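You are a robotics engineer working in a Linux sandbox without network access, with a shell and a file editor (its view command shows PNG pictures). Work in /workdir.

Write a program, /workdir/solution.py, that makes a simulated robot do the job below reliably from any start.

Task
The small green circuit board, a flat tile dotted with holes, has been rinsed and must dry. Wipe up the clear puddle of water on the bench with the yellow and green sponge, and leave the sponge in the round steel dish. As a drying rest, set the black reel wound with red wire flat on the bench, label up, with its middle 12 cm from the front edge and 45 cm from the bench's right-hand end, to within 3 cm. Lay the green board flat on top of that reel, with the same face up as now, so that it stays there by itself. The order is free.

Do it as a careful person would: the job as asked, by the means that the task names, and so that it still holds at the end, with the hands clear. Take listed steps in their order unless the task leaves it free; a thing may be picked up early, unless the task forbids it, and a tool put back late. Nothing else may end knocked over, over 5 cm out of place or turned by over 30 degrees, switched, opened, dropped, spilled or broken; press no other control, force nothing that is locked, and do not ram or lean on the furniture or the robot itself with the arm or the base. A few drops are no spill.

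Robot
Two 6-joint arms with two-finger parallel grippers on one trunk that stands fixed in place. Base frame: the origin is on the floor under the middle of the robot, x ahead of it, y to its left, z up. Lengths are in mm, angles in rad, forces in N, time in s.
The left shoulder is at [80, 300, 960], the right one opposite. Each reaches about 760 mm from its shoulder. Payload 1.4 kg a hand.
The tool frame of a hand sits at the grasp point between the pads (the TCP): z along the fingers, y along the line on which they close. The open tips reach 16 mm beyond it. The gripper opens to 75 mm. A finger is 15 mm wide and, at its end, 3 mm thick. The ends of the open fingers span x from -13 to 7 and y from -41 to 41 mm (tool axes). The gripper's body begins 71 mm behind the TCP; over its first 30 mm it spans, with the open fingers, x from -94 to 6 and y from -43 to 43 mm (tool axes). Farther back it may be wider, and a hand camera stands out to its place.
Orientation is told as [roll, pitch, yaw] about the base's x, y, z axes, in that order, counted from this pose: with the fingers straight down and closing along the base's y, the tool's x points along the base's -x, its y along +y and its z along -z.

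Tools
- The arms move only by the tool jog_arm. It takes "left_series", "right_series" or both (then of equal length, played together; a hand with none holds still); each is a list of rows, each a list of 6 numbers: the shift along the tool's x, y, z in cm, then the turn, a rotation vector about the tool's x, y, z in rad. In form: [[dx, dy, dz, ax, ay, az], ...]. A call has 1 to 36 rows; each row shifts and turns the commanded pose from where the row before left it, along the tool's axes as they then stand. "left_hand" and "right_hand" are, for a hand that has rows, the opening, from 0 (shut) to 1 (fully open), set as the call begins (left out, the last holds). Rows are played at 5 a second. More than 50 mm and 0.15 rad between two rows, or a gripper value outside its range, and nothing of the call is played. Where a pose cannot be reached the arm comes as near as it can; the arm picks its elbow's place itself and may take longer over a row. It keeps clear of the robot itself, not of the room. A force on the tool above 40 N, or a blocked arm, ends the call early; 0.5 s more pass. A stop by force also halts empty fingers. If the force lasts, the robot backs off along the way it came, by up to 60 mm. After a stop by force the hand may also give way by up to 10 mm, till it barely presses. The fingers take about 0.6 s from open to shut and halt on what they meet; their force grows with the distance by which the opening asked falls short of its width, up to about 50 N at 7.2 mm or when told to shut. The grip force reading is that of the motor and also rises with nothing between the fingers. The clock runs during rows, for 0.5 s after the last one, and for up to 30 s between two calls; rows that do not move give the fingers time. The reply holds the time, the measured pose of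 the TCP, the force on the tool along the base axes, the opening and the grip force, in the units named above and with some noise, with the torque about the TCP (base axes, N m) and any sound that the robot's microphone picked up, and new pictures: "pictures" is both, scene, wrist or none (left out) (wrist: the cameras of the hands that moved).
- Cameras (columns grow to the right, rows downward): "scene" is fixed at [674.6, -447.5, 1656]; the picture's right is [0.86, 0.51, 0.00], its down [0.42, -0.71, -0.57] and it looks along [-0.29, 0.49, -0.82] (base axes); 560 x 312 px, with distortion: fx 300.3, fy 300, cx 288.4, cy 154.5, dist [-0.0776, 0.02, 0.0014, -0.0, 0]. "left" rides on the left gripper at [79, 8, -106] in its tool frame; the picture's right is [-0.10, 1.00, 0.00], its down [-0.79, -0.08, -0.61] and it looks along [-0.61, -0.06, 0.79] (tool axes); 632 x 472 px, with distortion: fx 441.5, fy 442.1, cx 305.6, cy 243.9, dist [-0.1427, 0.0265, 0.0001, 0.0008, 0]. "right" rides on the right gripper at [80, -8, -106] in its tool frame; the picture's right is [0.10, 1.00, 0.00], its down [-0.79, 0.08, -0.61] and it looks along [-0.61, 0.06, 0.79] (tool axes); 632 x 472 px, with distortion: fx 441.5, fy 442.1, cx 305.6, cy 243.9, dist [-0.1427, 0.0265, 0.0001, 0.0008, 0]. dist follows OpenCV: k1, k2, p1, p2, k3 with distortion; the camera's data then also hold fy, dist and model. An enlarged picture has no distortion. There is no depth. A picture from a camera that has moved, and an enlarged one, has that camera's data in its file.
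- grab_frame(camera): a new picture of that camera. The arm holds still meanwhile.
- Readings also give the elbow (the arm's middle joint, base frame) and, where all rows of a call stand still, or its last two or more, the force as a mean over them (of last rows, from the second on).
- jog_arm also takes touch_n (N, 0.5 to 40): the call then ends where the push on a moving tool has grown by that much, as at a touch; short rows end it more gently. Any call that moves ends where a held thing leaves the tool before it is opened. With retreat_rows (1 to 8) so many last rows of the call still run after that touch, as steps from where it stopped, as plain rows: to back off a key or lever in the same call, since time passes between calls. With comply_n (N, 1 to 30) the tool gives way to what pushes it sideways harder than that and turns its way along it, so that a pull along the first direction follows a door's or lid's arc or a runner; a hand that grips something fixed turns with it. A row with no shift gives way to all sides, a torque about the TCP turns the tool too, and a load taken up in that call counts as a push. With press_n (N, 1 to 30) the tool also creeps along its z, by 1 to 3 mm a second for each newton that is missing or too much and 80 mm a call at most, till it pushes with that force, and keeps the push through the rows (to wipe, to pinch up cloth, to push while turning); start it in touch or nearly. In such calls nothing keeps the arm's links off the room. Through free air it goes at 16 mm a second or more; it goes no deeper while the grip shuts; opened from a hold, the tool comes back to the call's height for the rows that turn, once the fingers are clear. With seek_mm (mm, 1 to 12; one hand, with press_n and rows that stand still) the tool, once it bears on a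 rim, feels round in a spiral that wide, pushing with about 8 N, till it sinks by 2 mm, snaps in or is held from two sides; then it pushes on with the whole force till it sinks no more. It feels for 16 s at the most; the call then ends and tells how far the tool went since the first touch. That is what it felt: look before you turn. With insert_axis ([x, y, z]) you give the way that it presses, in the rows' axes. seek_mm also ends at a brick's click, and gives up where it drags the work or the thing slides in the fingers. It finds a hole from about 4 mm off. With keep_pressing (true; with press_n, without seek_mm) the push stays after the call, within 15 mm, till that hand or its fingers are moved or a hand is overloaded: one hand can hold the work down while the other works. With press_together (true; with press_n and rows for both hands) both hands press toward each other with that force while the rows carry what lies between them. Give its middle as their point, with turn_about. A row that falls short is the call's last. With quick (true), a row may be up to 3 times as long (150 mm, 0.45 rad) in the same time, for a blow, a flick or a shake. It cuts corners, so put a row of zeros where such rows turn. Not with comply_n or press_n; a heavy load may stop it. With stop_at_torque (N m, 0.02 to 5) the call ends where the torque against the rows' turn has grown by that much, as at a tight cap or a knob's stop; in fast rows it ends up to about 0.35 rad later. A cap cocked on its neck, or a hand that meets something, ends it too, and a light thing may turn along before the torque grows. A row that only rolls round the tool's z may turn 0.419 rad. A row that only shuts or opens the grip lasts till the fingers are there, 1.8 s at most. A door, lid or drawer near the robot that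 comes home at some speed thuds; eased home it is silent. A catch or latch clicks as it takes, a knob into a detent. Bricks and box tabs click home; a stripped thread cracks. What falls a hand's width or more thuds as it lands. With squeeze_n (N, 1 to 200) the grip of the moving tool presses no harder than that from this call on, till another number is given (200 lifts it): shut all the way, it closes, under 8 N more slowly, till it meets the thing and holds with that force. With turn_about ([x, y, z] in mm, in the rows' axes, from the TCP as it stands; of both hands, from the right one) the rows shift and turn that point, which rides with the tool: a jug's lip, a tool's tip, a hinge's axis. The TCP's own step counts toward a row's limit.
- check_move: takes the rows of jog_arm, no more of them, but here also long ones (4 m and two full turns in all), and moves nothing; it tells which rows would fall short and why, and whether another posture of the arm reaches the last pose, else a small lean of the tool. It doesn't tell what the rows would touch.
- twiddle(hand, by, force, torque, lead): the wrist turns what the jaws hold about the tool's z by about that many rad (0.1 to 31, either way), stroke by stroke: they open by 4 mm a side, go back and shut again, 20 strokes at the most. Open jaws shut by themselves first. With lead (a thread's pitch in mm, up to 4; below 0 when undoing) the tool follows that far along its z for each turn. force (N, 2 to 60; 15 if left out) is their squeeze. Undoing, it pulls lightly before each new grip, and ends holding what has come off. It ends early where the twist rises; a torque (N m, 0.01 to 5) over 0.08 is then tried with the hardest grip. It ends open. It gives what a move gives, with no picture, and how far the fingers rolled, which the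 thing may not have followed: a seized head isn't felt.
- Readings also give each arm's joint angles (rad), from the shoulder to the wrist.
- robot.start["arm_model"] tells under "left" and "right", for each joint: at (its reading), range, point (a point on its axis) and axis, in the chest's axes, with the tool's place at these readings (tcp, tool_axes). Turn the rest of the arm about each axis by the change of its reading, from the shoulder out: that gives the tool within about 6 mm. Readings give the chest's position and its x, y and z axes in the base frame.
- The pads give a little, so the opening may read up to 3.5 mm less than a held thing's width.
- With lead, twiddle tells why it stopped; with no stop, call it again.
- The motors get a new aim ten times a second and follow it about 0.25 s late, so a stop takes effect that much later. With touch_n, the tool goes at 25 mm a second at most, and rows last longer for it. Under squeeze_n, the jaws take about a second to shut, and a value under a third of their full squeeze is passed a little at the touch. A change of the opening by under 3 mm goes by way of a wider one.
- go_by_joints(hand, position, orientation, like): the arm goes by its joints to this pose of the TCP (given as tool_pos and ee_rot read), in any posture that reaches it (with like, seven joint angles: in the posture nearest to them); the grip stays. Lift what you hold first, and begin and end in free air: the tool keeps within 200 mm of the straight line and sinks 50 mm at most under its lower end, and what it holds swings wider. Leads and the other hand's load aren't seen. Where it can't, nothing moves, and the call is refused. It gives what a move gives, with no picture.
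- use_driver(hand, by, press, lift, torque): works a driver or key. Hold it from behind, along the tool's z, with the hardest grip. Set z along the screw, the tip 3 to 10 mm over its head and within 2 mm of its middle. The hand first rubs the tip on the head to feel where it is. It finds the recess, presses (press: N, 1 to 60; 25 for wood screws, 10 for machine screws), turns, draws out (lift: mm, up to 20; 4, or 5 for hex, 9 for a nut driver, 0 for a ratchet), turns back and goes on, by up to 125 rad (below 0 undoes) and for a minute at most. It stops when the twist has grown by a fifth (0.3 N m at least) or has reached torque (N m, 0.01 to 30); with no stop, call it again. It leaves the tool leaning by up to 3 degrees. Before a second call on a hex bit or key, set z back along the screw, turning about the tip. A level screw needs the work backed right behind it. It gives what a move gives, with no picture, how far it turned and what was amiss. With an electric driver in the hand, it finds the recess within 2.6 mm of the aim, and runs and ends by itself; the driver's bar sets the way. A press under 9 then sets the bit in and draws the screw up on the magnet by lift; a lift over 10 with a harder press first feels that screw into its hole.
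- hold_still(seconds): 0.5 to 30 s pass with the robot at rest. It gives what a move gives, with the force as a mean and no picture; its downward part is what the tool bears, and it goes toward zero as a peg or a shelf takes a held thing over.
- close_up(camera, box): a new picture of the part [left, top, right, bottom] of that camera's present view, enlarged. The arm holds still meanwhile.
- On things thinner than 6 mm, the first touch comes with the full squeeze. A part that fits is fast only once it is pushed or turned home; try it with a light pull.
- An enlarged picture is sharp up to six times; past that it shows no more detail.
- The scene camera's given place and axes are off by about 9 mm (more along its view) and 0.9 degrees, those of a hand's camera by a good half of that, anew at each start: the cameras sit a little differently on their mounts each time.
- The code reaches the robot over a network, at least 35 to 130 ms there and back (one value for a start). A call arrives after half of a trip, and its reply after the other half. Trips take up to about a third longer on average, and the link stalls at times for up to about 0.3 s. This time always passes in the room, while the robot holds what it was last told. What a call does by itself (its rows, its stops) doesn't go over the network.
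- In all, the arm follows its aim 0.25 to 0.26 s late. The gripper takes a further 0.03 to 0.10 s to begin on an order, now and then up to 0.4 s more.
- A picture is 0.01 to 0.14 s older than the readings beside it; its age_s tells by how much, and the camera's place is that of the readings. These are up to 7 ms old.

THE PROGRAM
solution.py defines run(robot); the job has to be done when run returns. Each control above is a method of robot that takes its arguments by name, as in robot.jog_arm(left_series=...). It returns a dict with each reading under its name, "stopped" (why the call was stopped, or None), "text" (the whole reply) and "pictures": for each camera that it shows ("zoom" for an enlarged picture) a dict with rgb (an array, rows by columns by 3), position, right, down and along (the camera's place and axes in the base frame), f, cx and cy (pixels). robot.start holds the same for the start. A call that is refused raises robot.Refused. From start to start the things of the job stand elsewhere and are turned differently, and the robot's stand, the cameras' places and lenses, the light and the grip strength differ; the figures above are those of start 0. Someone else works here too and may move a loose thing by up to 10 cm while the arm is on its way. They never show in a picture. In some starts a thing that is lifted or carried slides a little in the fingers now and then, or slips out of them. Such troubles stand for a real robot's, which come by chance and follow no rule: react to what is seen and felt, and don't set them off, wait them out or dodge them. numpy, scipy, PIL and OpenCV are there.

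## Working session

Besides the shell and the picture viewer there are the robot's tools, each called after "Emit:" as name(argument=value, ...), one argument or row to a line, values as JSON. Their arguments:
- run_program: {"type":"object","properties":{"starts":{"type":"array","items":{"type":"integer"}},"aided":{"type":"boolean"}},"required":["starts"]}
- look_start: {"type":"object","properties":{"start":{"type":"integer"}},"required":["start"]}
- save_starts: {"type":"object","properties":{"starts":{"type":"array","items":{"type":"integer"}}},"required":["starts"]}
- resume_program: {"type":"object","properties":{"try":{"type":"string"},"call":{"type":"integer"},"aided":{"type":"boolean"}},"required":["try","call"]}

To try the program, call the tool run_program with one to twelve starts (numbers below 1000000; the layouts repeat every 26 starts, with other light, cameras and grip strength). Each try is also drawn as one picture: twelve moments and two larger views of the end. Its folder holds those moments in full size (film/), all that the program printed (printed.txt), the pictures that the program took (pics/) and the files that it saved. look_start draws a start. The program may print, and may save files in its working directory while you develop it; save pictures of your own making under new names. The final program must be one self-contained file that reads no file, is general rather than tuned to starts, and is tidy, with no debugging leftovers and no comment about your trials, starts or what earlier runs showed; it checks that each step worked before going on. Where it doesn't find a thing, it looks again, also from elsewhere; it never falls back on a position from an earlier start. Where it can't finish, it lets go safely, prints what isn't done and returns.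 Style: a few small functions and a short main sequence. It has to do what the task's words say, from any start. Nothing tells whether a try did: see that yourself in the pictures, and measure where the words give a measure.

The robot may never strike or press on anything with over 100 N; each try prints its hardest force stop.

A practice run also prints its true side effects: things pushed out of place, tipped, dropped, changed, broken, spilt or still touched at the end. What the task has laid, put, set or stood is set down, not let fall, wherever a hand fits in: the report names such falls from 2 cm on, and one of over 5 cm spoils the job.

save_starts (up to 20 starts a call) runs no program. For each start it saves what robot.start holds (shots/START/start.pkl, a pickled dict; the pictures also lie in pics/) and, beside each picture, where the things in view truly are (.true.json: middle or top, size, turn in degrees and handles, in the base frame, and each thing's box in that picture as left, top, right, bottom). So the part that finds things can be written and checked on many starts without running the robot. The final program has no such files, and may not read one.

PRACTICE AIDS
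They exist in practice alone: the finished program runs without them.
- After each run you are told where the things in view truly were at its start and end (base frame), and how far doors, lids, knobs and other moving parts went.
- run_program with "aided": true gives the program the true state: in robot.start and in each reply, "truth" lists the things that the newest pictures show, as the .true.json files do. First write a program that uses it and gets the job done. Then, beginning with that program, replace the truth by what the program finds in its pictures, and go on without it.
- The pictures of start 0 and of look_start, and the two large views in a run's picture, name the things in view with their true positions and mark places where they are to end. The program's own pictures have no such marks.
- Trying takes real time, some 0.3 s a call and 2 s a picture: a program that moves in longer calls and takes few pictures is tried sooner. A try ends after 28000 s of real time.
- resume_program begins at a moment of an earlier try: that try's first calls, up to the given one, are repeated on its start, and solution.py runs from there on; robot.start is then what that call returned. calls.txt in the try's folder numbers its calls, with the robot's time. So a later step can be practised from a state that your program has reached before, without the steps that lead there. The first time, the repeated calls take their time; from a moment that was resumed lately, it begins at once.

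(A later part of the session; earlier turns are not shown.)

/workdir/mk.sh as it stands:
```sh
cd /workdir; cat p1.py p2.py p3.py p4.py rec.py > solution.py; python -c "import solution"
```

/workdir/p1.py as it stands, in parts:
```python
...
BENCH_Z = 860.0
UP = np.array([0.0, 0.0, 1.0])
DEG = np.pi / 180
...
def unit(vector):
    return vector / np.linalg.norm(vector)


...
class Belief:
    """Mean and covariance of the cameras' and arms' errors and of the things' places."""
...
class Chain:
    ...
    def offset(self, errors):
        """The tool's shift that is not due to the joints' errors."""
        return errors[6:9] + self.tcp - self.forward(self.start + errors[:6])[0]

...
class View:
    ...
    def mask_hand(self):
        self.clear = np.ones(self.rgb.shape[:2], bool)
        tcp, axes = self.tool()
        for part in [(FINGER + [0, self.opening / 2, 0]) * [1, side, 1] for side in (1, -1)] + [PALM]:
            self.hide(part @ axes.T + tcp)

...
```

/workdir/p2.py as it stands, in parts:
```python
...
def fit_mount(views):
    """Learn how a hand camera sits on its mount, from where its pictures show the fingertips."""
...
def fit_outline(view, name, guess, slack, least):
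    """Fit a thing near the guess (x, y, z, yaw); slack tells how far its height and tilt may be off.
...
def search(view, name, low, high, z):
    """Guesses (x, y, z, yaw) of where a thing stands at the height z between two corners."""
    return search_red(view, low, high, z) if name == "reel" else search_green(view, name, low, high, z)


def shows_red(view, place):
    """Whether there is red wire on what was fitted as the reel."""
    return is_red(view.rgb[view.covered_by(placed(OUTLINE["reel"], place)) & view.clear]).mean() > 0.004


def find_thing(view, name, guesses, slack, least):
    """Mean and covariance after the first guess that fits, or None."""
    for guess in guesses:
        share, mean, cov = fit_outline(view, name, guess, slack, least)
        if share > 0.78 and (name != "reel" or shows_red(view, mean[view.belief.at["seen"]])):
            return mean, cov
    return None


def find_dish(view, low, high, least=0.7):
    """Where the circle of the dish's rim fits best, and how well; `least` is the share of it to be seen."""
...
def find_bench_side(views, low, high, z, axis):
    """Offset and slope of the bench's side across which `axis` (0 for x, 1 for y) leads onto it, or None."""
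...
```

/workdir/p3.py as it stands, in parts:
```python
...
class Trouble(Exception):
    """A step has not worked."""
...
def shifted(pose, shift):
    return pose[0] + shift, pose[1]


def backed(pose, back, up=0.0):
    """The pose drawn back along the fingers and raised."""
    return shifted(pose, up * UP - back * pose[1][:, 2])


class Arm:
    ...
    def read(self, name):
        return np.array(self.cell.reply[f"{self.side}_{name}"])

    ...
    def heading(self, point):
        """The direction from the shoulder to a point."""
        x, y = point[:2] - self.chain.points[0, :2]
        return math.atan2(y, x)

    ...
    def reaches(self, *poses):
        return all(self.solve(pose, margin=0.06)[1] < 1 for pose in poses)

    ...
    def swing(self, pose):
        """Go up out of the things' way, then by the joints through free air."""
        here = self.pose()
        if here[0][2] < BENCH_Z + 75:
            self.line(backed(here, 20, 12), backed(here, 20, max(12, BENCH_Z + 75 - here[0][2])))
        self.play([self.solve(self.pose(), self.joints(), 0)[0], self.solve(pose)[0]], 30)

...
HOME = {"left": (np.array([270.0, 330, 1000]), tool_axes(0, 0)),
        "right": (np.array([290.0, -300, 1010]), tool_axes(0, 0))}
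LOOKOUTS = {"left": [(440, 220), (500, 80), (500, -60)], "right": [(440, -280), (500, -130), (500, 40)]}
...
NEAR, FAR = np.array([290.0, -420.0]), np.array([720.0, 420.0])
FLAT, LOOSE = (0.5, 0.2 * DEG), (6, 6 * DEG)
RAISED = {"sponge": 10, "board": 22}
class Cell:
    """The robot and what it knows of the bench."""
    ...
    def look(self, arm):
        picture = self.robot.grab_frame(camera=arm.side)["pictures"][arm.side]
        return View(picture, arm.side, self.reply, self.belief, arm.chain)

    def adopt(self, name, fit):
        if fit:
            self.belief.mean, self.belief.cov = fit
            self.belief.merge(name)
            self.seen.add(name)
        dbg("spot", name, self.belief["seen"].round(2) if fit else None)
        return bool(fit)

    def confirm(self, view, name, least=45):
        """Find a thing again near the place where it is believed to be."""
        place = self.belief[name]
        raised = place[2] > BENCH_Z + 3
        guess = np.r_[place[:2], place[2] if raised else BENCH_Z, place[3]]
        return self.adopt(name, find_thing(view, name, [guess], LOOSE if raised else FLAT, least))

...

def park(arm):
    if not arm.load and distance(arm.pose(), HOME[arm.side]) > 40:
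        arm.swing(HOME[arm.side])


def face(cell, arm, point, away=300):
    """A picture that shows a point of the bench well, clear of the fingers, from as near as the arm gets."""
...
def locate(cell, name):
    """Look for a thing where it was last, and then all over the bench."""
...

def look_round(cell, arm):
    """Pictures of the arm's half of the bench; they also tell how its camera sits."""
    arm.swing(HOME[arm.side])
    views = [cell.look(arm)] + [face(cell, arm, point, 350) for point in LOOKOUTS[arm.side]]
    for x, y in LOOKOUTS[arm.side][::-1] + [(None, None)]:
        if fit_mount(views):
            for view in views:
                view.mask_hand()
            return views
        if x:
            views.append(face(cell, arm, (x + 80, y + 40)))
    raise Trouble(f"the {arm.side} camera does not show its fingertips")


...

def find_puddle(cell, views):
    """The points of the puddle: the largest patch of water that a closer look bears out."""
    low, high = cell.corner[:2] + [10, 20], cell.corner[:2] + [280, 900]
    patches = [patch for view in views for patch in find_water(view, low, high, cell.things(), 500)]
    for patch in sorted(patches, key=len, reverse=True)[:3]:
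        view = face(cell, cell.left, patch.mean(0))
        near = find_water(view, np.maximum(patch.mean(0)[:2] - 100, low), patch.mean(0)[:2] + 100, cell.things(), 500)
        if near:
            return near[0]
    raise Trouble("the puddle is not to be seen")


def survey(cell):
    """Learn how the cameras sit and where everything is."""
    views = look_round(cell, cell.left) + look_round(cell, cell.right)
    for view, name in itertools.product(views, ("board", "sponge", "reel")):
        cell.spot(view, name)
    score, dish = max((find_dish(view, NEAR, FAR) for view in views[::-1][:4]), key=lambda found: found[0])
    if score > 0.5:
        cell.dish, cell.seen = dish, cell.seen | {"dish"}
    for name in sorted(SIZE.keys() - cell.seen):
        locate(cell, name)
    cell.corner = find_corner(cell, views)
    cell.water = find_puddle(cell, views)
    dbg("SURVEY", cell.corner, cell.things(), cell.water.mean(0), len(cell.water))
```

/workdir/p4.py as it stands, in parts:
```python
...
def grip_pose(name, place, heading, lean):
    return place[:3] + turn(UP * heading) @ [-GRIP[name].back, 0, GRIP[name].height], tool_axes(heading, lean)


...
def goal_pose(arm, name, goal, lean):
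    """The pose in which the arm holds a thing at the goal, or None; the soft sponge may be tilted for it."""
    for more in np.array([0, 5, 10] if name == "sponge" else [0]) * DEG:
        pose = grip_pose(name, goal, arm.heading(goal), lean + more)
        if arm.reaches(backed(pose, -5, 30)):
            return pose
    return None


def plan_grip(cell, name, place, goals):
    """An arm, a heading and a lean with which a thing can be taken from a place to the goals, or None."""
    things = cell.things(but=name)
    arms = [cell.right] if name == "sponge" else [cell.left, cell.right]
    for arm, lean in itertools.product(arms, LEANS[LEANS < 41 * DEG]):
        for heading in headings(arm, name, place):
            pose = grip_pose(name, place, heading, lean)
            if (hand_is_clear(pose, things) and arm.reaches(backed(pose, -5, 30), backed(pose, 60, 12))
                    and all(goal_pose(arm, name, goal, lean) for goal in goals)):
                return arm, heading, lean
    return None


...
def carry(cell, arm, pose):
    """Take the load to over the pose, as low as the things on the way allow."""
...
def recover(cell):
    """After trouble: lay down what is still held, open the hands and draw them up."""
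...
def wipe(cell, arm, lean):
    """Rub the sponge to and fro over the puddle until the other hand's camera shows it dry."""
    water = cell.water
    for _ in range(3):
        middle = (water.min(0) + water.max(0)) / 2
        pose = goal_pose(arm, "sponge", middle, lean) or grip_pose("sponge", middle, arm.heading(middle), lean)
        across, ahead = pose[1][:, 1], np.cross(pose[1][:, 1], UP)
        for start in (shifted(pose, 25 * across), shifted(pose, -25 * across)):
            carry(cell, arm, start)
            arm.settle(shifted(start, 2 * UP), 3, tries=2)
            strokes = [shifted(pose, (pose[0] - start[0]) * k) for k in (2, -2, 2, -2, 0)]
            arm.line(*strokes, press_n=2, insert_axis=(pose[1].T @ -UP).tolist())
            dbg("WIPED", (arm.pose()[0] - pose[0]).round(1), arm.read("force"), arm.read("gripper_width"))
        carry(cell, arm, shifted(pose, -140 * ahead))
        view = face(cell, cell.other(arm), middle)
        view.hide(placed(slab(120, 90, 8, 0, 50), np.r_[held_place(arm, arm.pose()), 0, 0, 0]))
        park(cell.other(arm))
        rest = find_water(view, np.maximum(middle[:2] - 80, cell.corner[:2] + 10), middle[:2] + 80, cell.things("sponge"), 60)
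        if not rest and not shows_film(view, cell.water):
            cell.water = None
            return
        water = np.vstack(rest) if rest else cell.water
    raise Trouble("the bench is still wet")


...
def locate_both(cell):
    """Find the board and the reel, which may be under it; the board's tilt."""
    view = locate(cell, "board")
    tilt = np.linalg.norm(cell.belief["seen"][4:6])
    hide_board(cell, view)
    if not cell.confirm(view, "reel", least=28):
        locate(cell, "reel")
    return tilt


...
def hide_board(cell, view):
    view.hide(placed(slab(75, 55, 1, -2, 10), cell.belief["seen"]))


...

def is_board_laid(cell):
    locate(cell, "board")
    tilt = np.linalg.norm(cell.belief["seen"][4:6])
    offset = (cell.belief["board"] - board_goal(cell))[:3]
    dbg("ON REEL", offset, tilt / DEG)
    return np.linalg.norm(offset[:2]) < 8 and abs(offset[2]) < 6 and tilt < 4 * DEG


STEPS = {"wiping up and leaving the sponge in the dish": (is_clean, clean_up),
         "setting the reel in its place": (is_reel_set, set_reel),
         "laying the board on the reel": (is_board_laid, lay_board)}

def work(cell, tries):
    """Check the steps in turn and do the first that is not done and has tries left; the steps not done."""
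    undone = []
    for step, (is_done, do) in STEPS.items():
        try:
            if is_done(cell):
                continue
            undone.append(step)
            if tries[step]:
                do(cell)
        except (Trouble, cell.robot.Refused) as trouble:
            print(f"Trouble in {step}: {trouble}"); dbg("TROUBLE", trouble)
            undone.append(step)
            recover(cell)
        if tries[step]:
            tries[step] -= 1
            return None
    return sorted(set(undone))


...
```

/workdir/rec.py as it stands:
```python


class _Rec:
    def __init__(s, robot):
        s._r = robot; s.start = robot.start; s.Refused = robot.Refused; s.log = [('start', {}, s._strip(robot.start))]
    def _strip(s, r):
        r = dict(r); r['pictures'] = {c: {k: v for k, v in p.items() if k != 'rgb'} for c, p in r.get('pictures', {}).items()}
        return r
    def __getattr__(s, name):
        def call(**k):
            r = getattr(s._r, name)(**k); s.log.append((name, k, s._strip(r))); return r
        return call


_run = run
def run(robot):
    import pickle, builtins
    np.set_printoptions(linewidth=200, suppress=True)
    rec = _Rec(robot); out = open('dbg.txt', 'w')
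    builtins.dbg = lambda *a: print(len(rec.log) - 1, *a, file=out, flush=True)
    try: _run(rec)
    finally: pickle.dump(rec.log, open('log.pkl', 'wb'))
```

View /workdir/v/a.png

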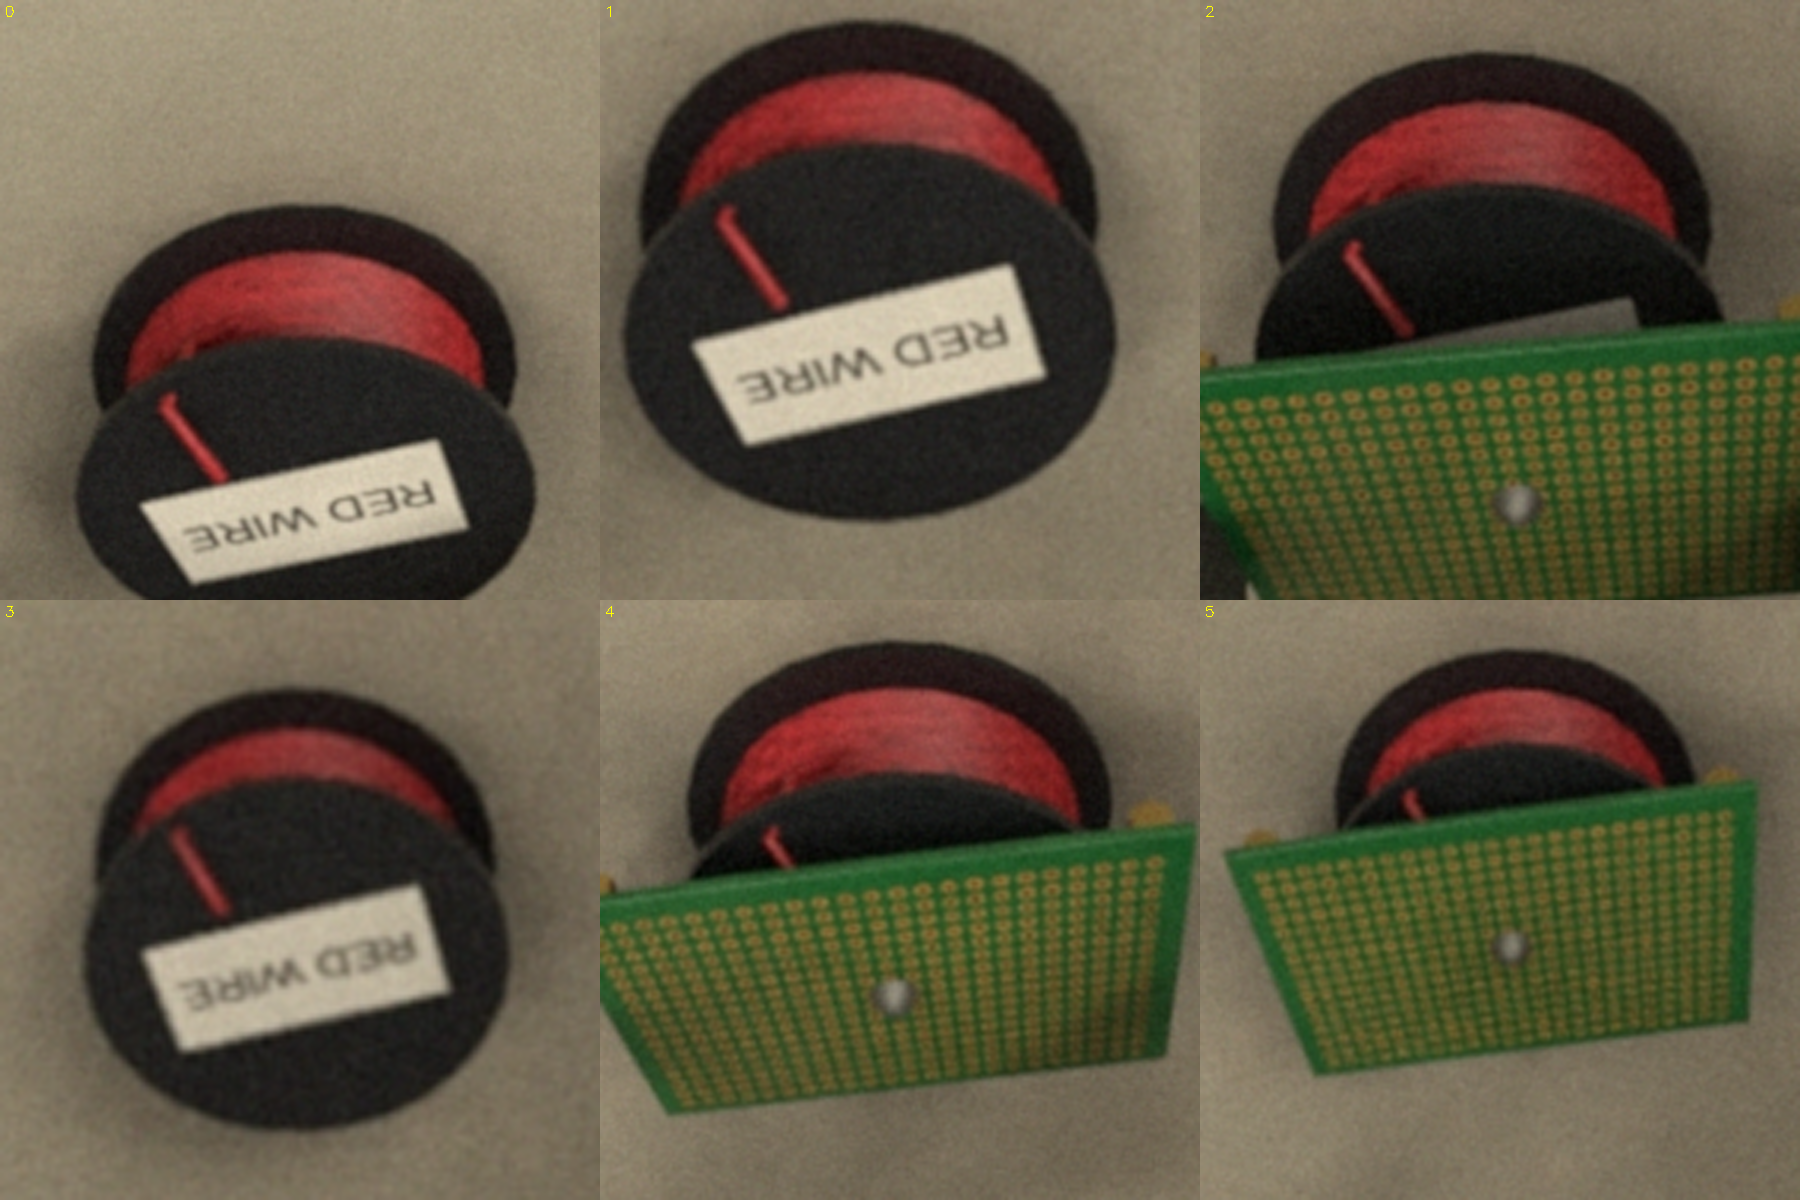

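```bash
cd /workdir && python - <<'E'
import re
def sub(f, a, b):
    s=open(f).read(); assert s.count(a)==1, (f, a, s.count(a)); open(f,'w').write(s.replace(a,b))

sub('p2.py', '''def find_thing(view, name, guesses, slack, least):
    """Mean and covariance after the first guess that fits, or None."""
    for guess in guesses:
        share, mean, cov = fit_outline(view, name, guess, slack, least)
        if share > 0.78 and (name != "reel" or shows_red(view, mean[view.belief.at["seen"]])):
            return mean, cov
    return None
''', '''def find_thing(view, name, guesses):
    """Mean and covariance after the best of the guesses (place, slack, least) that fit, or None."""
    best, fit = 0.78, None
    for guess in guesses:
        share, mean, cov = fit_outline(view, name, *guess)
        if share > best and (name != "reel" or shows_red(view, mean[view.belief.at["seen"]])):
            best, fit = share + 0.04, (mean, cov)
            if share > 0.9:
                break
    return fit
''')

s=open('p3.py').read()
a=s.index('    def confirm(self'); b=s.index('def park(arm)')
s=s[:a]+'''    def guesses_near(self, name, least):
        place = self.belief[name]
        if place[2] < BENCH_Z + 3:
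            yield np.r_[place[:2], BENCH_Z, place[3]], FLAT, least
        if place[2] >= BENCH_Z + 3 or name in RAISED:
            yield place, LOOSE, least

    def guesses(self, view, name):
        """Where a thing may be: where it was, elsewhere on the bench, or raised and tilted."""
        if name in self.seen:
            yield from self.guesses_near(name, 45)
        yield from ((place, FLAT, 65) for place in search(view, name, NEAR, FAR, BENCH_Z))
        if name in self.seen and name in RAISED:
            yield from ((place, LOOSE, 65) for place in search(view, name, NEAR, FAR, BENCH_Z + RAISED[name]))

    def confirm(self, view, name, least=45):
        """Find a thing again near the place where it is believed to be."""
        return self.adopt(name, find_thing(view, name, self.guesses_near(name, least)))

    def spot(self, view, name):
        """Find a thing anywhere in a picture."""
        if name != "dish":
            return self.adopt(name, find_thing(view, name, self.guesses(view, name)))
        score, place = find_dish(view, NEAR, FAR)
        if score > 0.5:
            self.dish, self.seen = place, self.seen | {name}
        return score > 0.5


'''+s[b:]
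a=s.index('def look_round'); b=s.index('def find_puddle')
s=s[:a]+'''def look_round(cell, arm, shift):
    """Pictures of the arm's half of the bench; they also tell how its camera sits."""
    arm.swing(HOME[arm.side])
    views = [cell.look(arm)] + [face(cell, arm, np.add(point, shift), 350) for point in LOOKOUTS[arm.side]]
    if not fit_mount(views):
        raise Trouble(f"the {arm.side} camera does not show its fingertips")
    for view in views:
        view.mask_hand()
    return views


def find_corner(cell, views):
    """The bench's front right corner."""
    front = find_bench_side(views, (230, -340), (480, 300), BENCH_Z - 30, 0)
    if front is None:
        raise Trouble("the bench's front edge is not to be seen")
    for y in (-410, -370, -450):
        view = face(cell, cell.right, (front[0] + 60, y), 350)
        end = find_bench_side([view], (front[0] + 15, -560), (front[0] + 180, -280), BENCH_Z - 3, 1)
        if end is not None:
            y = end @ [1, front[0] + 80]
            return np.array([front @ [1, y + 450], y, BENCH_Z, 0])
    raise Trouble("the bench's end is not to be seen")


'''+s[b:]
s=s.replace('''def survey(cell):
    """Learn how the cameras sit and where everything is."""
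    views = look_round(cell, cell.left) + look_round(cell, cell.right)
''','''def survey(cell, shift):
    """Learn how the cameras sit and where everything is, from lookouts shifted by so much."""
    cell.belief, cell.seen = Belief(), set()
    views = look_round(cell, cell.left, shift) + look_round(cell, cell.right, shift)
''')
s=s.replace('''cell.water.mean(0), len(cell.water))
''','''cell.water.mean(0), len(cell.water))
    return True
''')
open('p3.py','w').write(s)

sub('p4.py','''    """The pose in which the arm holds a thing at the goal, or None; the soft sponge may be tilted for it."""
    for more in np.array([0, 5, 10] if name == "sponge" else [0]) * DEG:
        pose = grip_pose(name, goal, arm.heading(goal), lean + more)
        if arm.reaches(backed(pose, -5, 30)):
            return pose
    return None
''','''    """The pose in which the arm holds a thing at the goal; the soft sponge may be tilted to get there."""
    for more in np.array([0, 5, 10] if name == "sponge" else [0]) * DEG:
        pose = grip_pose(name, goal, arm.heading(goal), lean + more)
        if arm.reaches(backed(pose, -5, 30)):
            break
    return pose
''')
sub('p4.py','''all(goal_pose(arm, name, goal, lean) for goal in goals)):''','''all(arm.reaches(backed(goal_pose(arm, name, goal, lean), -5, 30)) for goal in goals)):''')
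sub('p4.py','''        pose = goal_pose(arm, "sponge", middle, lean) or grip_pose("sponge", middle, arm.heading(middle), lean)
        across, ahead = pose[1][:, 1], np.cross(pose[1][:, 1], UP)
''','''        pose = goal_pose(arm, "sponge", middle, lean)
        across = pose[1][:, 1]
''')
sub('p4.py','''carry(cell, arm, shifted(pose, -140 * ahead))''','''carry(cell, arm, goal_pose(arm, "sponge", middle + 180 * unit(cell.dish[:3] - middle), lean))''')
sub('p4.py','''    """Find the board and the reel, which may be under it; the board's tilt."""
    view = locate(cell, "board")
    tilt = np.linalg.norm(cell.belief["seen"][4:6])
    hide_board(cell, view)
    if not cell.confirm(view, "reel", least=28):
        locate(cell, "reel")
    return tilt
''','''    """Find the board and the reel, which may be under it."""
    view = locate(cell, "board")
    hide_board(cell, view)
    if not cell.confirm(view, "reel", least=28):
        locate(cell, "reel")
''')
sub('p4.py','''def is_board_laid(cell):
    locate''','''def is_board_laid(cell):
    """Whether the board lies on the reel's middle; the wire's end on the flange tilts it a little."""
    locate''')
sub('p4.py','''return np.linalg.norm(offset[:2]) < 8 and abs(offset[2]) < 6 and tilt < 4 * DEG''','''return np.linalg.norm(offset[:2]) < 10 and abs(offset[2]) < 7 and tilt < 8 * DEG''')
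s=open('p4.py').read()
a=s.index('def work(cell')
s=s[:a]+'''def attempt(cell, action, *arguments):
    """What the action gives, or None after trouble."""
    try:
        return action(cell, *arguments)
    except (Trouble, cell.robot.Refused) as trouble:
        print("Trouble:", trouble); dbg("TROUBLE", trouble)
        recover(cell)
        return None


def work(cell, tries):
    """Check the steps in turn and do the first that is not done and has tries left; else the steps not done."""
    undone = []
    for step, (is_done, do) in STEPS.items():
        if attempt(cell, is_done):
            continue
        if tries[step]:
            tries[step] -= 1
            attempt(cell, do)
            return None
        undone.append(step)
    return undone


def withdraw(cell):
    park(cell.left)
    park(cell.right)


def run(robot):
    cell, undone = Cell(robot), list(STEPS)
    if any(attempt(cell, survey, shift) for shift in ((0, 0), (-50, 40), (60, -40))):
        tries, undone = dict.fromkeys(STEPS, 7), None
        while undone is None:
            undone = work(cell, tries)
    attempt(cell, withdraw)
    for step in undone:
        print("Not done:", step)
'''
open('p4.py','w').write(s)
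E
sh mk.sh
```

```text
(no output)
```

Emit:
run_program(
  starts=[52,54,59,74],
)

```text
start 52: the program ran to its end; ended at 240 s after 158 calls; force stops 0; side effects: none; picture: runs/010_start52/film.png
truly, at the start (base frame, mm): sponge middle [482.0, -38.0, 876.0]; steel parts dish middle [446.0, -239.0, 881.0], turned 70.0 degrees; red wire reel middle [480.0, 210.0, 875.0], turned -90.0 degrees; green practice board middle [520.0, 90.0, 864.0], turned -90.0 degrees; rechargeable aa cell middle [600.0, 200.0, 867.0], turned 8.0 degrees; rechargeable aa cell middle [615.0, 235.0, 867.0], turned -18.0 degrees; cell tester middle [630.0, 330.0, 880.0], turned -90.0 degrees; 680 ohm resistor strip middle [600.0, 430.0, 861.0], turned -73.0 degrees; rechargeable aa cell middle [595.0, 145.0, 867.0], turned 40.0 degrees; cross screwdriver middle [600.0, 0.0, 875.0], turned -85.0 degrees; pliers middle [613.0, 578.0, 868.0], turned -80.0 degrees; marker pen middle [665.0, 0.0, 869.0], turned -76.0 degrees
truly, at the end (base frame, mm): sponge middle [451.0, -239.0, 890.0]; steel parts dish middle [446.0, -239.0, 881.0], turned 70.0 degrees; red wire reel middle [419.0, 32.0, 875.0], turned -122.0 degrees; lab bench top top [450.0, 350.0, 860.0], turned -90.0 degrees; green practice board middle [422.0, 29.0, 887.0], turned -126.0 degrees; 680 ohm resistor strip middle [600.0, 430.0, 861.0], turned -73.0 degrees; rechargeable aa cell middle [600.0, 200.0, 867.0], turned 8.0 degrees; rechargeable aa cell middle [615.0, 235.0, 867.0], turned -18.0 degrees; cell tester middle [630.0, 330.0, 880.0], turned -90.0 degrees; rechargeable aa cell middle [595.0, 145.0, 867.0], turned 40.0 degrees; rechargeable aa cell middle [650.0, 160.0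, 867.0], turned -65.0 degrees; pliers middle [613.0, 578.0, 868.0], turned -80.0 degrees
truly, parts that move: scale power button slides from 0 (shut) to 2 (open) mm: -0 at the start, -0 to -0 on the way, -0 at the end; scale tare button slides from 0 (shut) to 2 (open) mm: -0 at the start, -0 to -0 on the way, -0 at the end; tester spring contact slides from 0 (shut) to 5 (open) mm: -0 at the start, -0 to -0 on the way, -0 at the end; cell test button slides from 0 (shut) to 2 (open) mm: -0 at the start, -0 to -0 on the way, -0 at the end; charger spring contact slides from 0 (shut) to 5 (open) mm: -0 at the start, -0 to -0 on the way, -0 at the end
Trouble: the reel is not where it was

start 54: the program ran to its end; ended at 259 s after 163 calls; force stops 0; side effects: none; picture: runs/010_start54/film.png
truly, at the start (base frame, mm): sponge middle [609.0, -47.0, 876.0]; steel parts dish middle [460.0, -112.0, 881.0], turned -5.0 degrees; red wire reel middle [580.0, 260.0, 875.0], turned -90.0 degrees; green practice board middle [620.0, 140.0, 864.0], turned -90.0 degrees; rechargeable aa cell middle [700.0, 250.0, 867.0], turned 8.0 degrees; rechargeable aa cell middle [695.0, 195.0, 867.0], turned 40.0 degrees; rechargeable aa cell middle [715.0, 285.0, 867.0], turned -18.0 degrees; rechargeable aa cell middle [750.0, 210.0, 867.0], turned -65.0 degrees; cross screwdriver middle [700.0, 50.0, 875.0], turned -85.0 degrees; scale power button middle [827.0, 220.0, 888.0], slid to -0.0 (shut 0.0, open 2.0)
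truly, at the end (base frame, mm): sponge middle [461.0, -110.0, 890.0]; steel parts dish middle [460.0, -112.0, 881.0], turned -5.0 degrees; red wire reel middle [517.0, 78.0, 875.0], turned -112.0 degrees; green practice board middle [520.0, 74.0, 887.0], turned -116.0 degrees
truly, parts that move: scale power button slides from 0 (shut) to 2 (open) mm: -0 at the start, -0 to -0 on the way, -0 at the end; scale tare button slides from 0 (shut) to 2 (open) mm: -0 at the start, -0 to -0 on the way, -0 at the end; tester spring contact slides from 0 (shut) to 5 (open) mm: -0 at the start, -0 to -0 on the way, -0 at the end; cell test button slides from 0 (shut) to 2 (open) mm: -0 at the start, -0 to -0 on the way, -0 at the end; top pedestal drawer slides from 0 (shut) to 455 (open) mm: 0 at the start, 0 to 0 on the way, 0 at the end

start 59: the program ran to its end; ended at 305 s after 192 calls; force stops 0; side effects: none; picture: runs/010_start59/film.png
truly, at the start (base frame, mm): sponge middle [509.0, -53.0, 876.0]; steel parts dish middle [416.0, -234.0, 881.0], turned 130.0 degrees; red wire reel middle [480.0, 210.0, 875.0], turned -90.0 degrees; lab bench top top [450.0, 350.0, 860.0], turned -90.0 degrees; green practice board middle [520.0, 90.0, 864.0], turned -90.0 degrees; tester spring contact middle [605.0, 345.0, 894.0], slid to -0.0 (shut 0.0, open 5.0); rechargeable aa cell middle [600.0, 200.0, 867.0], turned 8.0 degrees; rechargeable aa cell middle [615.0, 235.0, 867.0], turned -18.0 degrees; cell tester middle [630.0, 330.0, 880.0], turned -90.0 degrees; rechargeable aa cell middle [595.0, 145.0, 867.0], turned 40.0 degrees; safety goggles middle [780.0, -100.0, 897.0], turned -90.0 degrees; cross screwdriver middle [600.0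, 0.0, 875.0], turned -85.0 degrees; marker pen middle [665.0, 0.0, 869.0], turned -76.0 degrees; pliers middle [613.0, 578.0, 868.0], turned -80.0 degrees
truly, at the end (base frame, mm): sponge middle [424.0, -238.0, 890.0]; steel parts dish middle [416.0, -234.0, 881.0], turned 130.0 degrees; red wire reel middle [420.0, 31.0, 875.0], turned -113.0 degrees; lab bench top top [450.0, 350.0, 860.0], turned -90.0 degrees; green practice board middle [422.0, 28.0, 887.0], turned -126.0 degrees; tester spring contact middle [605.0, 345.0, 894.0], slid to -0.0 (shut 0.0, open 5.0); rechargeable aa cell middle [600.0, 200.0, 867.0], turned 8.0 degrees; rechargeable aa cell middle [615.0, 235.0, 867.0], turned -18.0 degrees; cell tester middle [630.0, 330.0, 880.0], turned -90.0 degrees; rechargeable aa cell middle [595.0, 145.0, 867.0], turned 40.0 degrees; rechargeable aa cell middle [650.0, 160.0, 867.0], turned -65.0 degrees
truly, parts that move: tester spring contact slides from 0 (shut) to 5 (open) mm: -0 at the start, -0 to -0 on the way, -0 at the end; scale power button slides from 0 (shut) to 2 (open) mm: -0 at the start, -0 to -0 on the way, -0 at the end; scale tare button slides from 0 (shut) to 2 (open) mm: -0 at the start, -0 to -0 on the way, -0 at the end; cell test button slides from 0 (shut) to 2 (open) mm: -0 at the start, -0 to -0 on the way, -0 at the end; charger spring contact slides from 0 (shut) to 5 (open) mm: -0 at the start, -0 to -0 on the way, -0 at the end
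Trouble: the reel does not come down

start 74: the program ran to its end; ended at 336 s after 223 calls; force stops 0; side effects: none; picture: runs/010_start74/film.png
truly, at the start (base frame, mm): sponge middle [516.0, 33.0, 876.0]; steel parts dish middle [515.0, -171.0, 881.0], turned -125.0 degrees; red wire reel middle [580.0, 260.0, 875.0], turned -90.0 degrees; green practice board middle [620.0, 140.0, 864.0], turned -90.0 degrees; rechargeable aa cell middle [700.0, 250.0, 867.0], turned 8.0 degrees; rechargeable aa cell middle [695.0, 195.0, 867.0], turned 40.0 degrees; rechargeable aa cell middle [715.0, 285.0, 867.0], turned -18.0 degrees; rechargeable aa cell middle [750.0, 210.0, 867.0], turned -65.0 degrees; cross screwdriver middle [700.0, 50.0, 875.0], turned -85.0 degrees; scale power button middle [827.0, 220.0, 888.0], slid to -0.0 (shut 0.0, open 2.0); marker pen middle [765.0, 50.0, 869.0], turned -76.0 degrees
truly, at the end (base frame, mm): sponge middle [518.0, -171.0, 890.0]; steel parts dish middle [515.0, -171.0, 881.0], turned -125.0 degrees; red wire reel middle [521.0, 80.0, 875.0], turned -111.0 degrees; green practice board middle [523.0, 77.0, 887.0], turned -114.0 degrees
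truly, parts that move: scale power button slides from 0 (shut) to 2 (open) mm: -0 at the start, -0 to -0 on the way, -0 at the end; tester spring contact slides from 0 (shut) to 5 (open) mm: -0 at the start, -0 to -0 on the way, -0 at the end; scale tare button slides from 0 (shut) to 2 (open) mm: -0 at the start, -0 to -0 on the way, -0 at the end; cell test button slides from 0 (shut) to 2 (open) mm: -0 at the start, -0 to -0 on the way, -0 at the end; charger spring contact slides from 0 (shut) to 5 (open) mm: -0 at the start, -0 to -0 on the way, -0 at the end
Trouble: the reel does not come down
Trouble: a finger has come down on the board
```

```bash
cd /workdir && cat > show.sh <<'E'
# usage: show.sh run pattern before after
grep -E -B${3:-12} -A${4:-3} "$2" runs/$1/dbg.txt | cut -c1-150
E
for r in 010_start52 010_start59 010_start74; do echo == $r; sh show.sh $r TROUBLE 14 6; done
```

```text
== 010_start52
70    settle [3.8 0.5 5.5] [ 0.  -0.9  0.1] [-0.6 -0.1  1.8]
71    settle [3.6 0.9 3.7] [ 0.2 -1.  -0. ] [-0.2 -0.3  3.3]
72    settle [3.4 0.1 2.8] [ 0.2 -1.  -0. ] [-2.9 -0.9  3. ]
72 DOWN sponge [3.4 0.1 1.8] [-2.9 -0.9  3. ]
73 grip 75.0 74.8 0.1
77 sponge right share 1.00 strain 0.0 vis 90 rms 0.08 [ 451.284 -244.775  872.252    0.149   -0.015    0.004   -0.001]
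77 spot sponge [ 451.28 -244.78  872.25    0.15   -0.02    0.     -0.  ]
77 dish right [ 447.5  -243.75  902.  ] 0.88
77 IN DISH [ 3.78441712 -1.0254506  12.25214262]
80 reel left share 1.00 strain 3.5 vis 90 rms 0.10 [487.892 209.313 859.905  -0.      0.001   0.001  -0.009]
80 spot reel [486.93 210.98 859.91  -0.     0.     0.    -0.01]
80 REEL OFF [ 65.63458871 185.13853162  -0.08991431  -0.00001017]
80 PLAN reel left -12 20
82 spot reel None
82 TROUBLE the reel is not where it was
85 sponge right share 1.00 strain 0.0 vis 90 rms 0.08 [ 450.906 -242.827  872.301    0.153   -0.012    0.004    0.   ]
85 spot sponge [ 451.11 -243.57  872.19    0.15   -0.02    0.      0.  ]
85 dish right [ 446.25 -241.25  902.  ] 0.88
85 IN DISH [ 4.86285652 -2.32069399 12.18574644]
88 reel left share 1.00 strain 1.5 vis 90 rms 0.17 [465.084 264.487 859.919   0.     -0.      0.     -0.008]
88 spot reel [465.08 264.49 859.92   0.    -0.     0.    -0.01]
== 010_start59
92 AT reel [ 0.28377013 -0.26233476  1.09014829] [3.8 0.2 3.2]
93 grip 0 53.6 12.9
93 CARRY reel 16
95    settle [-2.6  0.4 -7.4] [ 0.2  1.1 -0. ] [-5.8  0.3 -2.2]
96    settle [ 0.3 -0.1  0.9] [-0.  0.  0.] [ 3.  -0.2 -1.8]
98    settle [0.3 1.6 0. ] [ 0.2 -0.2  0.1] [-3.8  4.4 -0.7]
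99    settle [-0.5  0.3  2.1] [ 0.2  0.1 -0.1] [-2.5  3.1 -0.9]
100    settle [-0.1 -0.6  2. ] [ 0.1 -0.1 -0.1] [-1.4  1.9  0.4]
101    settle [ 1.4 -1.4  0.4] [-0.1 -0.3 -0.2] [-0.1 -0.3 -0.2]
102    settle [-0.5 -0.9 -1.6] [-0.2  0.  -0.2] [-0.1  0.4  0.8]
103    settle [-0.3 -1.2 10.2] [-0.2  0.  -0.1] [ 3.3 -1.2  5.3]
104    settle [ 0.5 -0.6  9.5] [-0.7 -0.5 -0.1] [ 2.6 -1.7  9.6]
105    settle [ 0.6 -1.1  9.1] [-0.6 -0.6 -0.1] [-4.3  3.1 10.2]
105 DOWN reel [ 0.6 -1.1  8.1] [-4.3  3.1 10.2]
105 TROUBLE the reel does not come down
105 CARRY reel 16
107    settle [ 0.7 -0.5 -7.4] [ 0.  -0.  -0.1] [-6.2  5.1  2.7]
108    settle [-1.4  1.4 -6.9] [0.7 0.6 0.2] [-5.2  4.7  0.8]
110    settle [-3.8  2.6 -5.4] [ 0.6  1.2 -0. ] [ 3.6 -2.  -0.5]
111    settle [-2.2  2.1 -2.3] [0.2 0.5 0. ] [ 0.9  0.7 -1.1]
112    settle [-0.7  1.8 -0.7] [ 0.2 -0.3  0.1] [-1.4 -0.1 -3.2]
== 010_start74
106    settle [ 2.6 -0.8  2.3] [-0.1 -1.   0.1] [-4.5  0.8  0.5]
107    settle [ 2.5 -0.1  1.3] [-0.  -0.5  0.1] [-5.3  0.7  0.4]
107 AT reel [2.4757593  0.07193498 1.32304041] [-5.3  0.7  0.4]
108 grip 0 53.7 13.4
108 CARRY reel 16
110    settle [ 1.   1.4 -1.3] [-0.   0.3  0.1] [11.6 -1.4  1.6]
112    settle [-1.2  0.4  0.9] [ 0.2  0.3 -0. ] [-6.1  3.5 -1. ]
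113    settle [ 2.6 -1.8 -2.8] [-0.2 -0.3 -0. ] [-0.8  0.7  0. ]
114    settle [ 2.3 -1.3 -2.4] [-0.2 -0.4 -0. ] [ 7.5 -3.3  0.7]
115    settle [-3.   1.6 -2.7] [0.5 0.8 0. ] [-9.7  4.8 -2.3]
116    settle [-0.8  0.4  9.8] [0.1 0.  0. ] [ 6.8 -3.8  4.2]
117    settle [ 0.5 -0.2  9.6] [-0.4 -0.7  0.1] [ 7.8 -4.6  7.2]
118    settle [ 0.4 -0.4  9. ] [-0.5 -1.  -0. ] [-3.5  1.9  5.9]
118 DOWN reel [ 0.4 -0.4  8. ] [-3.5  1.9  5.9]
118 TROUBLE the reel does not come down
118 CARRY reel 16
120    settle [ 0.1  0.7 -6.5] [0.3 0.5 0. ] [-8.9  3.4 -2.2]
121    settle [ 0.3 -0.4 -6. ] [ 0.2  0.3 -0.1] [-3.8  1.  -1.1]
123    settle [-1.8  0.6 -4. ] [ 0.4  0.7 -0. ] [ 5.2 -1.4 -1.1]
124    settle [-1.5  0.2 -2.3] [-0.1  0.6 -0.1] [ 1.1 -0.2 -2.3]
125    settle [ 0.8 -0.4  0.2] [-0.2 -0.2 -0. ] [ 0.7 -1.  -1.8]
--
171 board left share 1.00 strain 0.7 vis 90 rms 0.05 [624.268 140.649 860.046   1.552  -0.     -0.001   0.   ]
171 spot board [625.06 140.86 859.96   1.55   0.    -0.     0.  ]
172    settle [ 0.6 -0.9  4.1] [ 0.1 -0.3  0.3] [-5.   1.2 -0.4]
173    settle [ 2.1 -0.9  0.5] [ 0.  -0.5  0.4] [-0.3  0.3  0.7]
174 board left share 0.94 strain 1.8 vis 90 rms 0.06 [623.795 141.328 860.117   1.552  -0.     -0.003   0.001]
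174 spot board [623.97 141.33 860.08   1.55  -0.    -0.     0.  ]
175    settle [-0.7  0.1 -7.3] [0.4 0.7 0.1] [ 9.2 -4.3  2.2]
176    settle [-2.   0.4 -9.4] [ 0.1  0.9 -0. ] [ 6.3 -2.1 -0.8]
177    settle [-0.5  0.2 -1.2] [-0.   0.2 -0.1] [ 5.2 -2.   0.2]
178    settle [-0.1 -0.2  2. ] [-0.2 -0.  -0.1] [-1.6  0.7 -1.6]
179    settle [ 1.2 -2.4 14.1] [-0.6 -1.3 -0.1] [-8.   2.4 -0.1]
180    settle [ 2.3 -1.   5.4] [-0.  -1.   0.1] [ 2.7 -1.5  3. ]
181    settle [ 2.3 -0.4  4.8] [-0.1 -0.8  0. ] [-14.    3.7   1.1]
181 AT board [ 2.25992519 -0.37484698  4.79071282] [-14.    3.7   1.1]
181 TROUBLE a finger has come down on the board
185 sponge right share 1.00 strain 0.0 vis 90 rms 0.09 [ 522.851 -173.003  869.507    0.269    0.      -0.003   -0.   ]
185 spot sponge [ 522.67 -173.03  869.62    0.27    0.     -0.     -0.  ]
185 dish right [ 516.25 -171.25  902.  ] 0.88
185 IN DISH [ 6.41815941 -1.77795818  9.62473692]
188 reel left share 1.00 strain 3.0 vis 90 rms 0.10 [528.722  77.031 859.931  -0.449   0.      0.001  -0.006]
188 spot reel [526.32  78.43 859.96  -0.45   0.     0.    -0.01]
```

View /workdir/runs/010_start74/film.png

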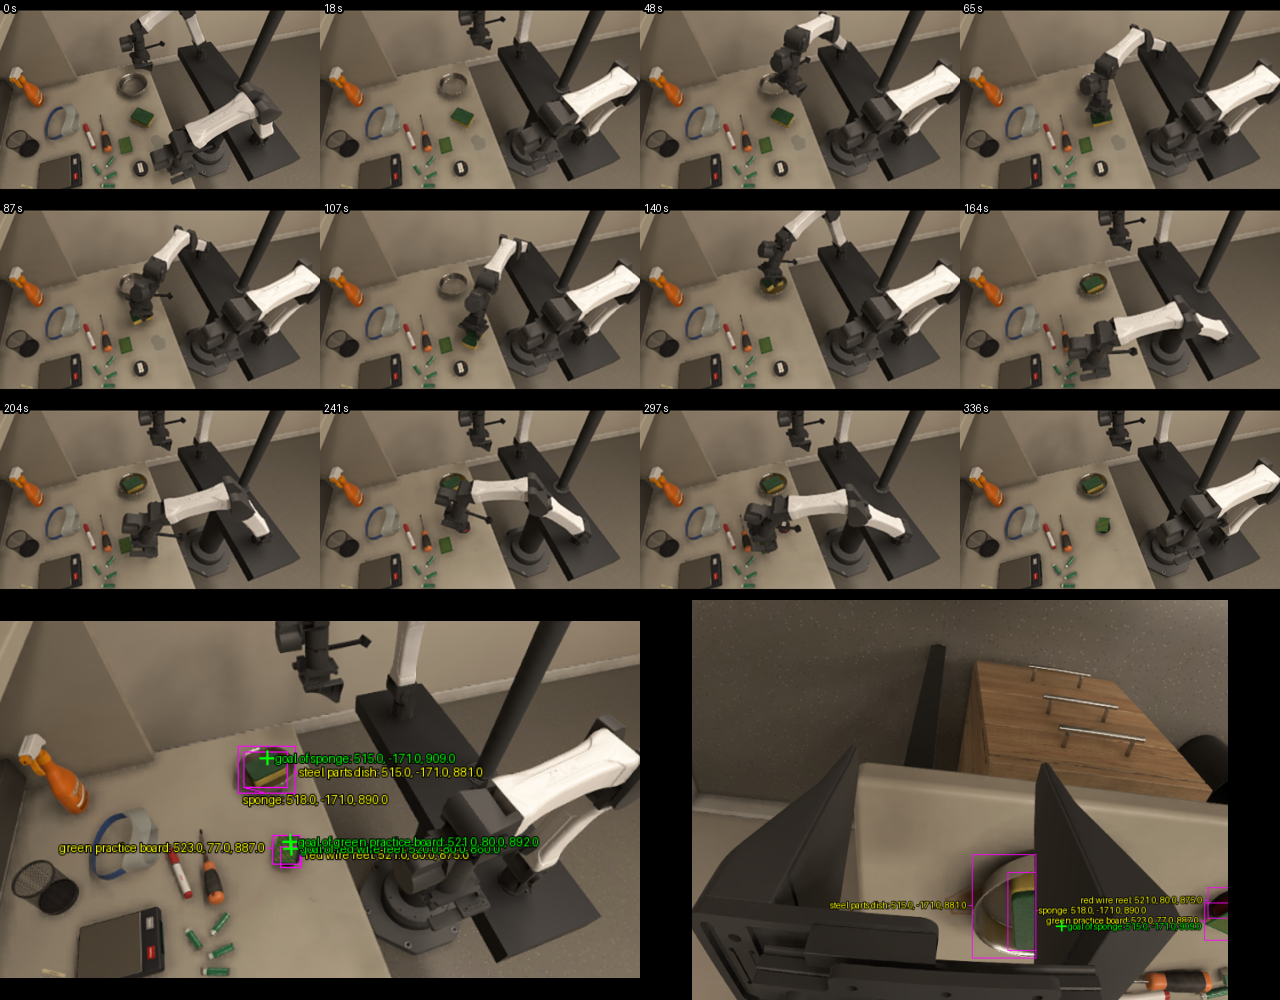

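```bash
cd /workdir && for r in 010_start52 010_start54 010_start59 010_start74; do echo == $r; grep -E "AT |DOWN|grip|PLAN|NUDGE|ON REEL|film|REACH|SURVEY" runs/$r/dbg.txt | cut -c1-110; done; ls runs/010_start59/pics | grep png | tr '\n' ' '; ls runs/010_start59/film
```

```text
== 010_start52
25 SURVEY [ 301.29176031 -424.15418246  860.            0.        ] {'board': array([525.38095873,  89.1271786
28 PLAN sponge right 56 20
38 AT sponge [ 0.50675712  0.15547569 -0.3828831 ] [-0.7 -0.1  1.9]
39 grip 0 52.0 6.3
60 film 1.0 [-0.018 -0.006  0.006  0.013  0.018]
72 DOWN sponge [3.4 0.1 1.8] [-2.9 -0.9  3. ]
73 grip 75.0 74.8 0.1
80 PLAN reel left -12 20
88 PLAN reel left -5 20
100 AT reel [0.76533863 0.38149931 1.3761632 ] [ 1.3 -0.4  4.4]
101 grip 0 54.1 12.2
111 DOWN reel [ 0.5 -1.1  2.7] [ 3.2 -2.7  7.2]
112 grip 75.0 75.0 0.2
122 ON REEL [103.11126822  60.31009908 -21.76431515] 0.1467163451992331
122 PLAN board left -1 20
133 AT board [ 0.96107207 -0.82587816  1.65865087] [-2.6  0.2  2.3]
134 grip 0 69.2 12.7
146 DOWN board [ 2.1 -1.9  1.2] [ 2.  -1.1  4.3]
147 grip 75.0 75.0 0.1
157 ON REEL [ 2.54004285 -2.61544335  0.75732037] 5.588394074815888
== 010_start54
25 SURVEY [ 402.28404823 -377.12016318  860.            0.        ] {'board': array([625.52428423, 143.2405966
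28 NUDGE right [615.75497979 -47.7790144  902.01246228] [615.75497979 -92.7790144  902.        ] [  0.        
31 grip 42 42.0 0.0
40 grip 75.0 75.0 0.1
43 PLAN sponge right 32 30
55 AT sponge [ 0.76733671  1.09435146 -1.93621073] [-7.6 -2.5 -1. ]
56 grip 0 52.9 4.8
75 film 1.0 [-0.019 -0.016 -0.004  0.004  0.008]
83 DOWN sponge [2.7 1.1 2. ] [-1.2 -0.1  4.7]
84 grip 75.0 75.0 0.0
91 PLAN reel left -4 25
104 AT reel [ 2.71471471 -0.02059172  1.85487461] [-6.5  0.5 -0.6]
105 grip 0 53.5 13.4
115 DOWN reel [ 0.2 -0.4  2.2] [ 7.1 -2.   4.8]
116 grip 75.0 75.0 0.1
126 ON REEL [ 98.77109687  69.57932098 -22.0286948 ] 0.21685791852699762
126 PLAN board left 0 35
138 AT board [ 0.24738507 -0.1290848   0.42227529] [-15.    3.5  -0.8]
139 grip 0 69.3 14.7
151 DOWN board [ 1.8 -0.3  3.3] [-2.4  1.2  1.3]
152 grip 75.0 75.0 0.0
162 ON REEL [ 2.50953296 -3.51120248  0.38572783] 5.482702039771286
== 010_start59
25 SURVEY [ 299.59608437 -425.37292402  860.            0.        ] {'board': array([523.09856958,  94.2081230
28 PLAN sponge right 102 40
40 AT sponge [ 0.1521747   1.28400248 -1.10564306] [ 2.3  1.  -1.3]
41 grip 0 48.1 4.8
63 film 1.0 [-0.005  0.     0.006  0.011  0.013]
74 DOWN sponge [6.  1.4 4.4] [-1.4  0.3  4.9]
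75 grip 75.0 75.1 0.0
82 PLAN reel left -12 20
92 AT reel [ 0.28377013 -0.26233476  1.09014829] [3.8 0.2 3.2]
93 grip 0 53.6 12.9
105 DOWN reel [ 0.6 -1.1  8.1] [-4.3  3.1 10.2]
118 DOWN reel [ 3.9 -1.3  7.2] [ 1.8 -2.3 11.3]
119 grip 75.0 74.5 0.0
127 PLAN reel left -23 20
137 AT reel [0.37787831 0.39471648 1.14971727] [-3.   1.2  1.9]
138 grip 0 53.5 13.1
147 DOWN reel [ 1.7 -1.   2.5] [ 4.4 -3.1  5.9]
148 grip 75.0 74.5 0.0
158 ON REEL [101.47323694  63.69183528 -21.80577842] 0.13767789318930626
158 PLAN board left 0 20
169 AT board [1.94411718 1.93935594 0.46903949] [-6.9  1.8 -1.4]
170 grip 0 69.1 13.5
180 DOWN board [ 1.8 -1.6  2.6] [0.2 0.1 4.7]
181 grip 75.0 75.1 0.0
191 ON REEL [ 1.1005376  -2.58212275  1.52831853] 5.749498651750872
== 010_start74
25 SURVEY [ 404.82980796 -373.98767894  860.            0.        ] {'board': array([628.20662001, 142.0849092
28 NUDGE right [522.44345083  33.89954371 901.98885687] [522.44345083  33.89954371 901.98885687] [0.         0
31 grip 42 42.2 0.0
38 grip 75.0 75.1 0.1
41 PLAN sponge right 3 30
51 AT sponge [ 0.5940313   0.19521178 -4.20361698] [5.3 4.3 1.8]
52 grip 0 54.1 5.0
75 film 1.0 [-0.013 -0.007  0.001  0.01   0.013]
87 DOWN sponge [0.4 0.7 0.1] [-1.1 -0.6  2. ]
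88 grip 75.0 75.1 0.1
95 PLAN reel left -4 20
107 AT reel [2.4757593  0.07193498 1.32304041] [-5.3  0.7  0.4]
108 grip 0 53.7 13.4
118 DOWN reel [ 0.4 -0.4  8. ] [-3.5  1.9  5.9]
128 DOWN reel [ 2.2 -0.6  7.5] [ 0.7 -0.5  4.6]
129 grip 75.0 74.8 0.1
137 PLAN reel left -12 20
150 AT reel [ 1.20646041 -0.11093601  1.36155071] [ 0.6 -0.8  1.4]
151 grip 0 54.1 14.4
158 DOWN reel [ 0.4 -0.6  2.6] [-2.1  1.9  2.5]
159 grip 75.0 74.8 0.0
169 ON REEL [102.0277284   62.92945367 -21.70418764] 0.18423826333461601
169 PLAN board left -1 30
181 AT board [ 2.25992519 -0.37484698  4.79071282] [-14.    3.7   1.1]
190 ON REEL [ 98.68196878  64.08053646 -21.88459368] 0.06527191655327148
190 PLAN board left -1 30
200 AT board [1.11001712 0.14855946 0.06431499] [-10.1   4.2  -1.1]
201 grip 0 69.4 12.2
211 DOWN board [ 0.6 -1.3  1.1] [-1.7  1.3  3.2]
212 grip 75.0 75.1 0.1
222 ON REEL [ 0.91282137 -2.56264357  0.76976662] 5.903266317521968
000_left.png 000_right.png 000_scene.png 003_left.png 008_left.png 011_left.png 013_left.png 015_right.png 019_right.png 021_right.png 024_right.png 027_right.png 031_left.png 035_right.png 037_right.png 041_right.png 077_left.png 083_right.png 098_right.png 101_left.png 104_left.png 107_left.png 149_right.png 153_left.png 155_left.png 157_left.png 182_right.png 185_left.png 187_left.png 189_left.png 192_left.png 206_left.png 218_right.png 221_left.png 223_left.png 00_0s.png
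01_20s.png
02_44s.png
03_61s.png
04_87s.png
05_112s.png
06_139s.png
07_167s.png
08_198s.png
09_232s.png
10_274s.png
11_305s.png
```

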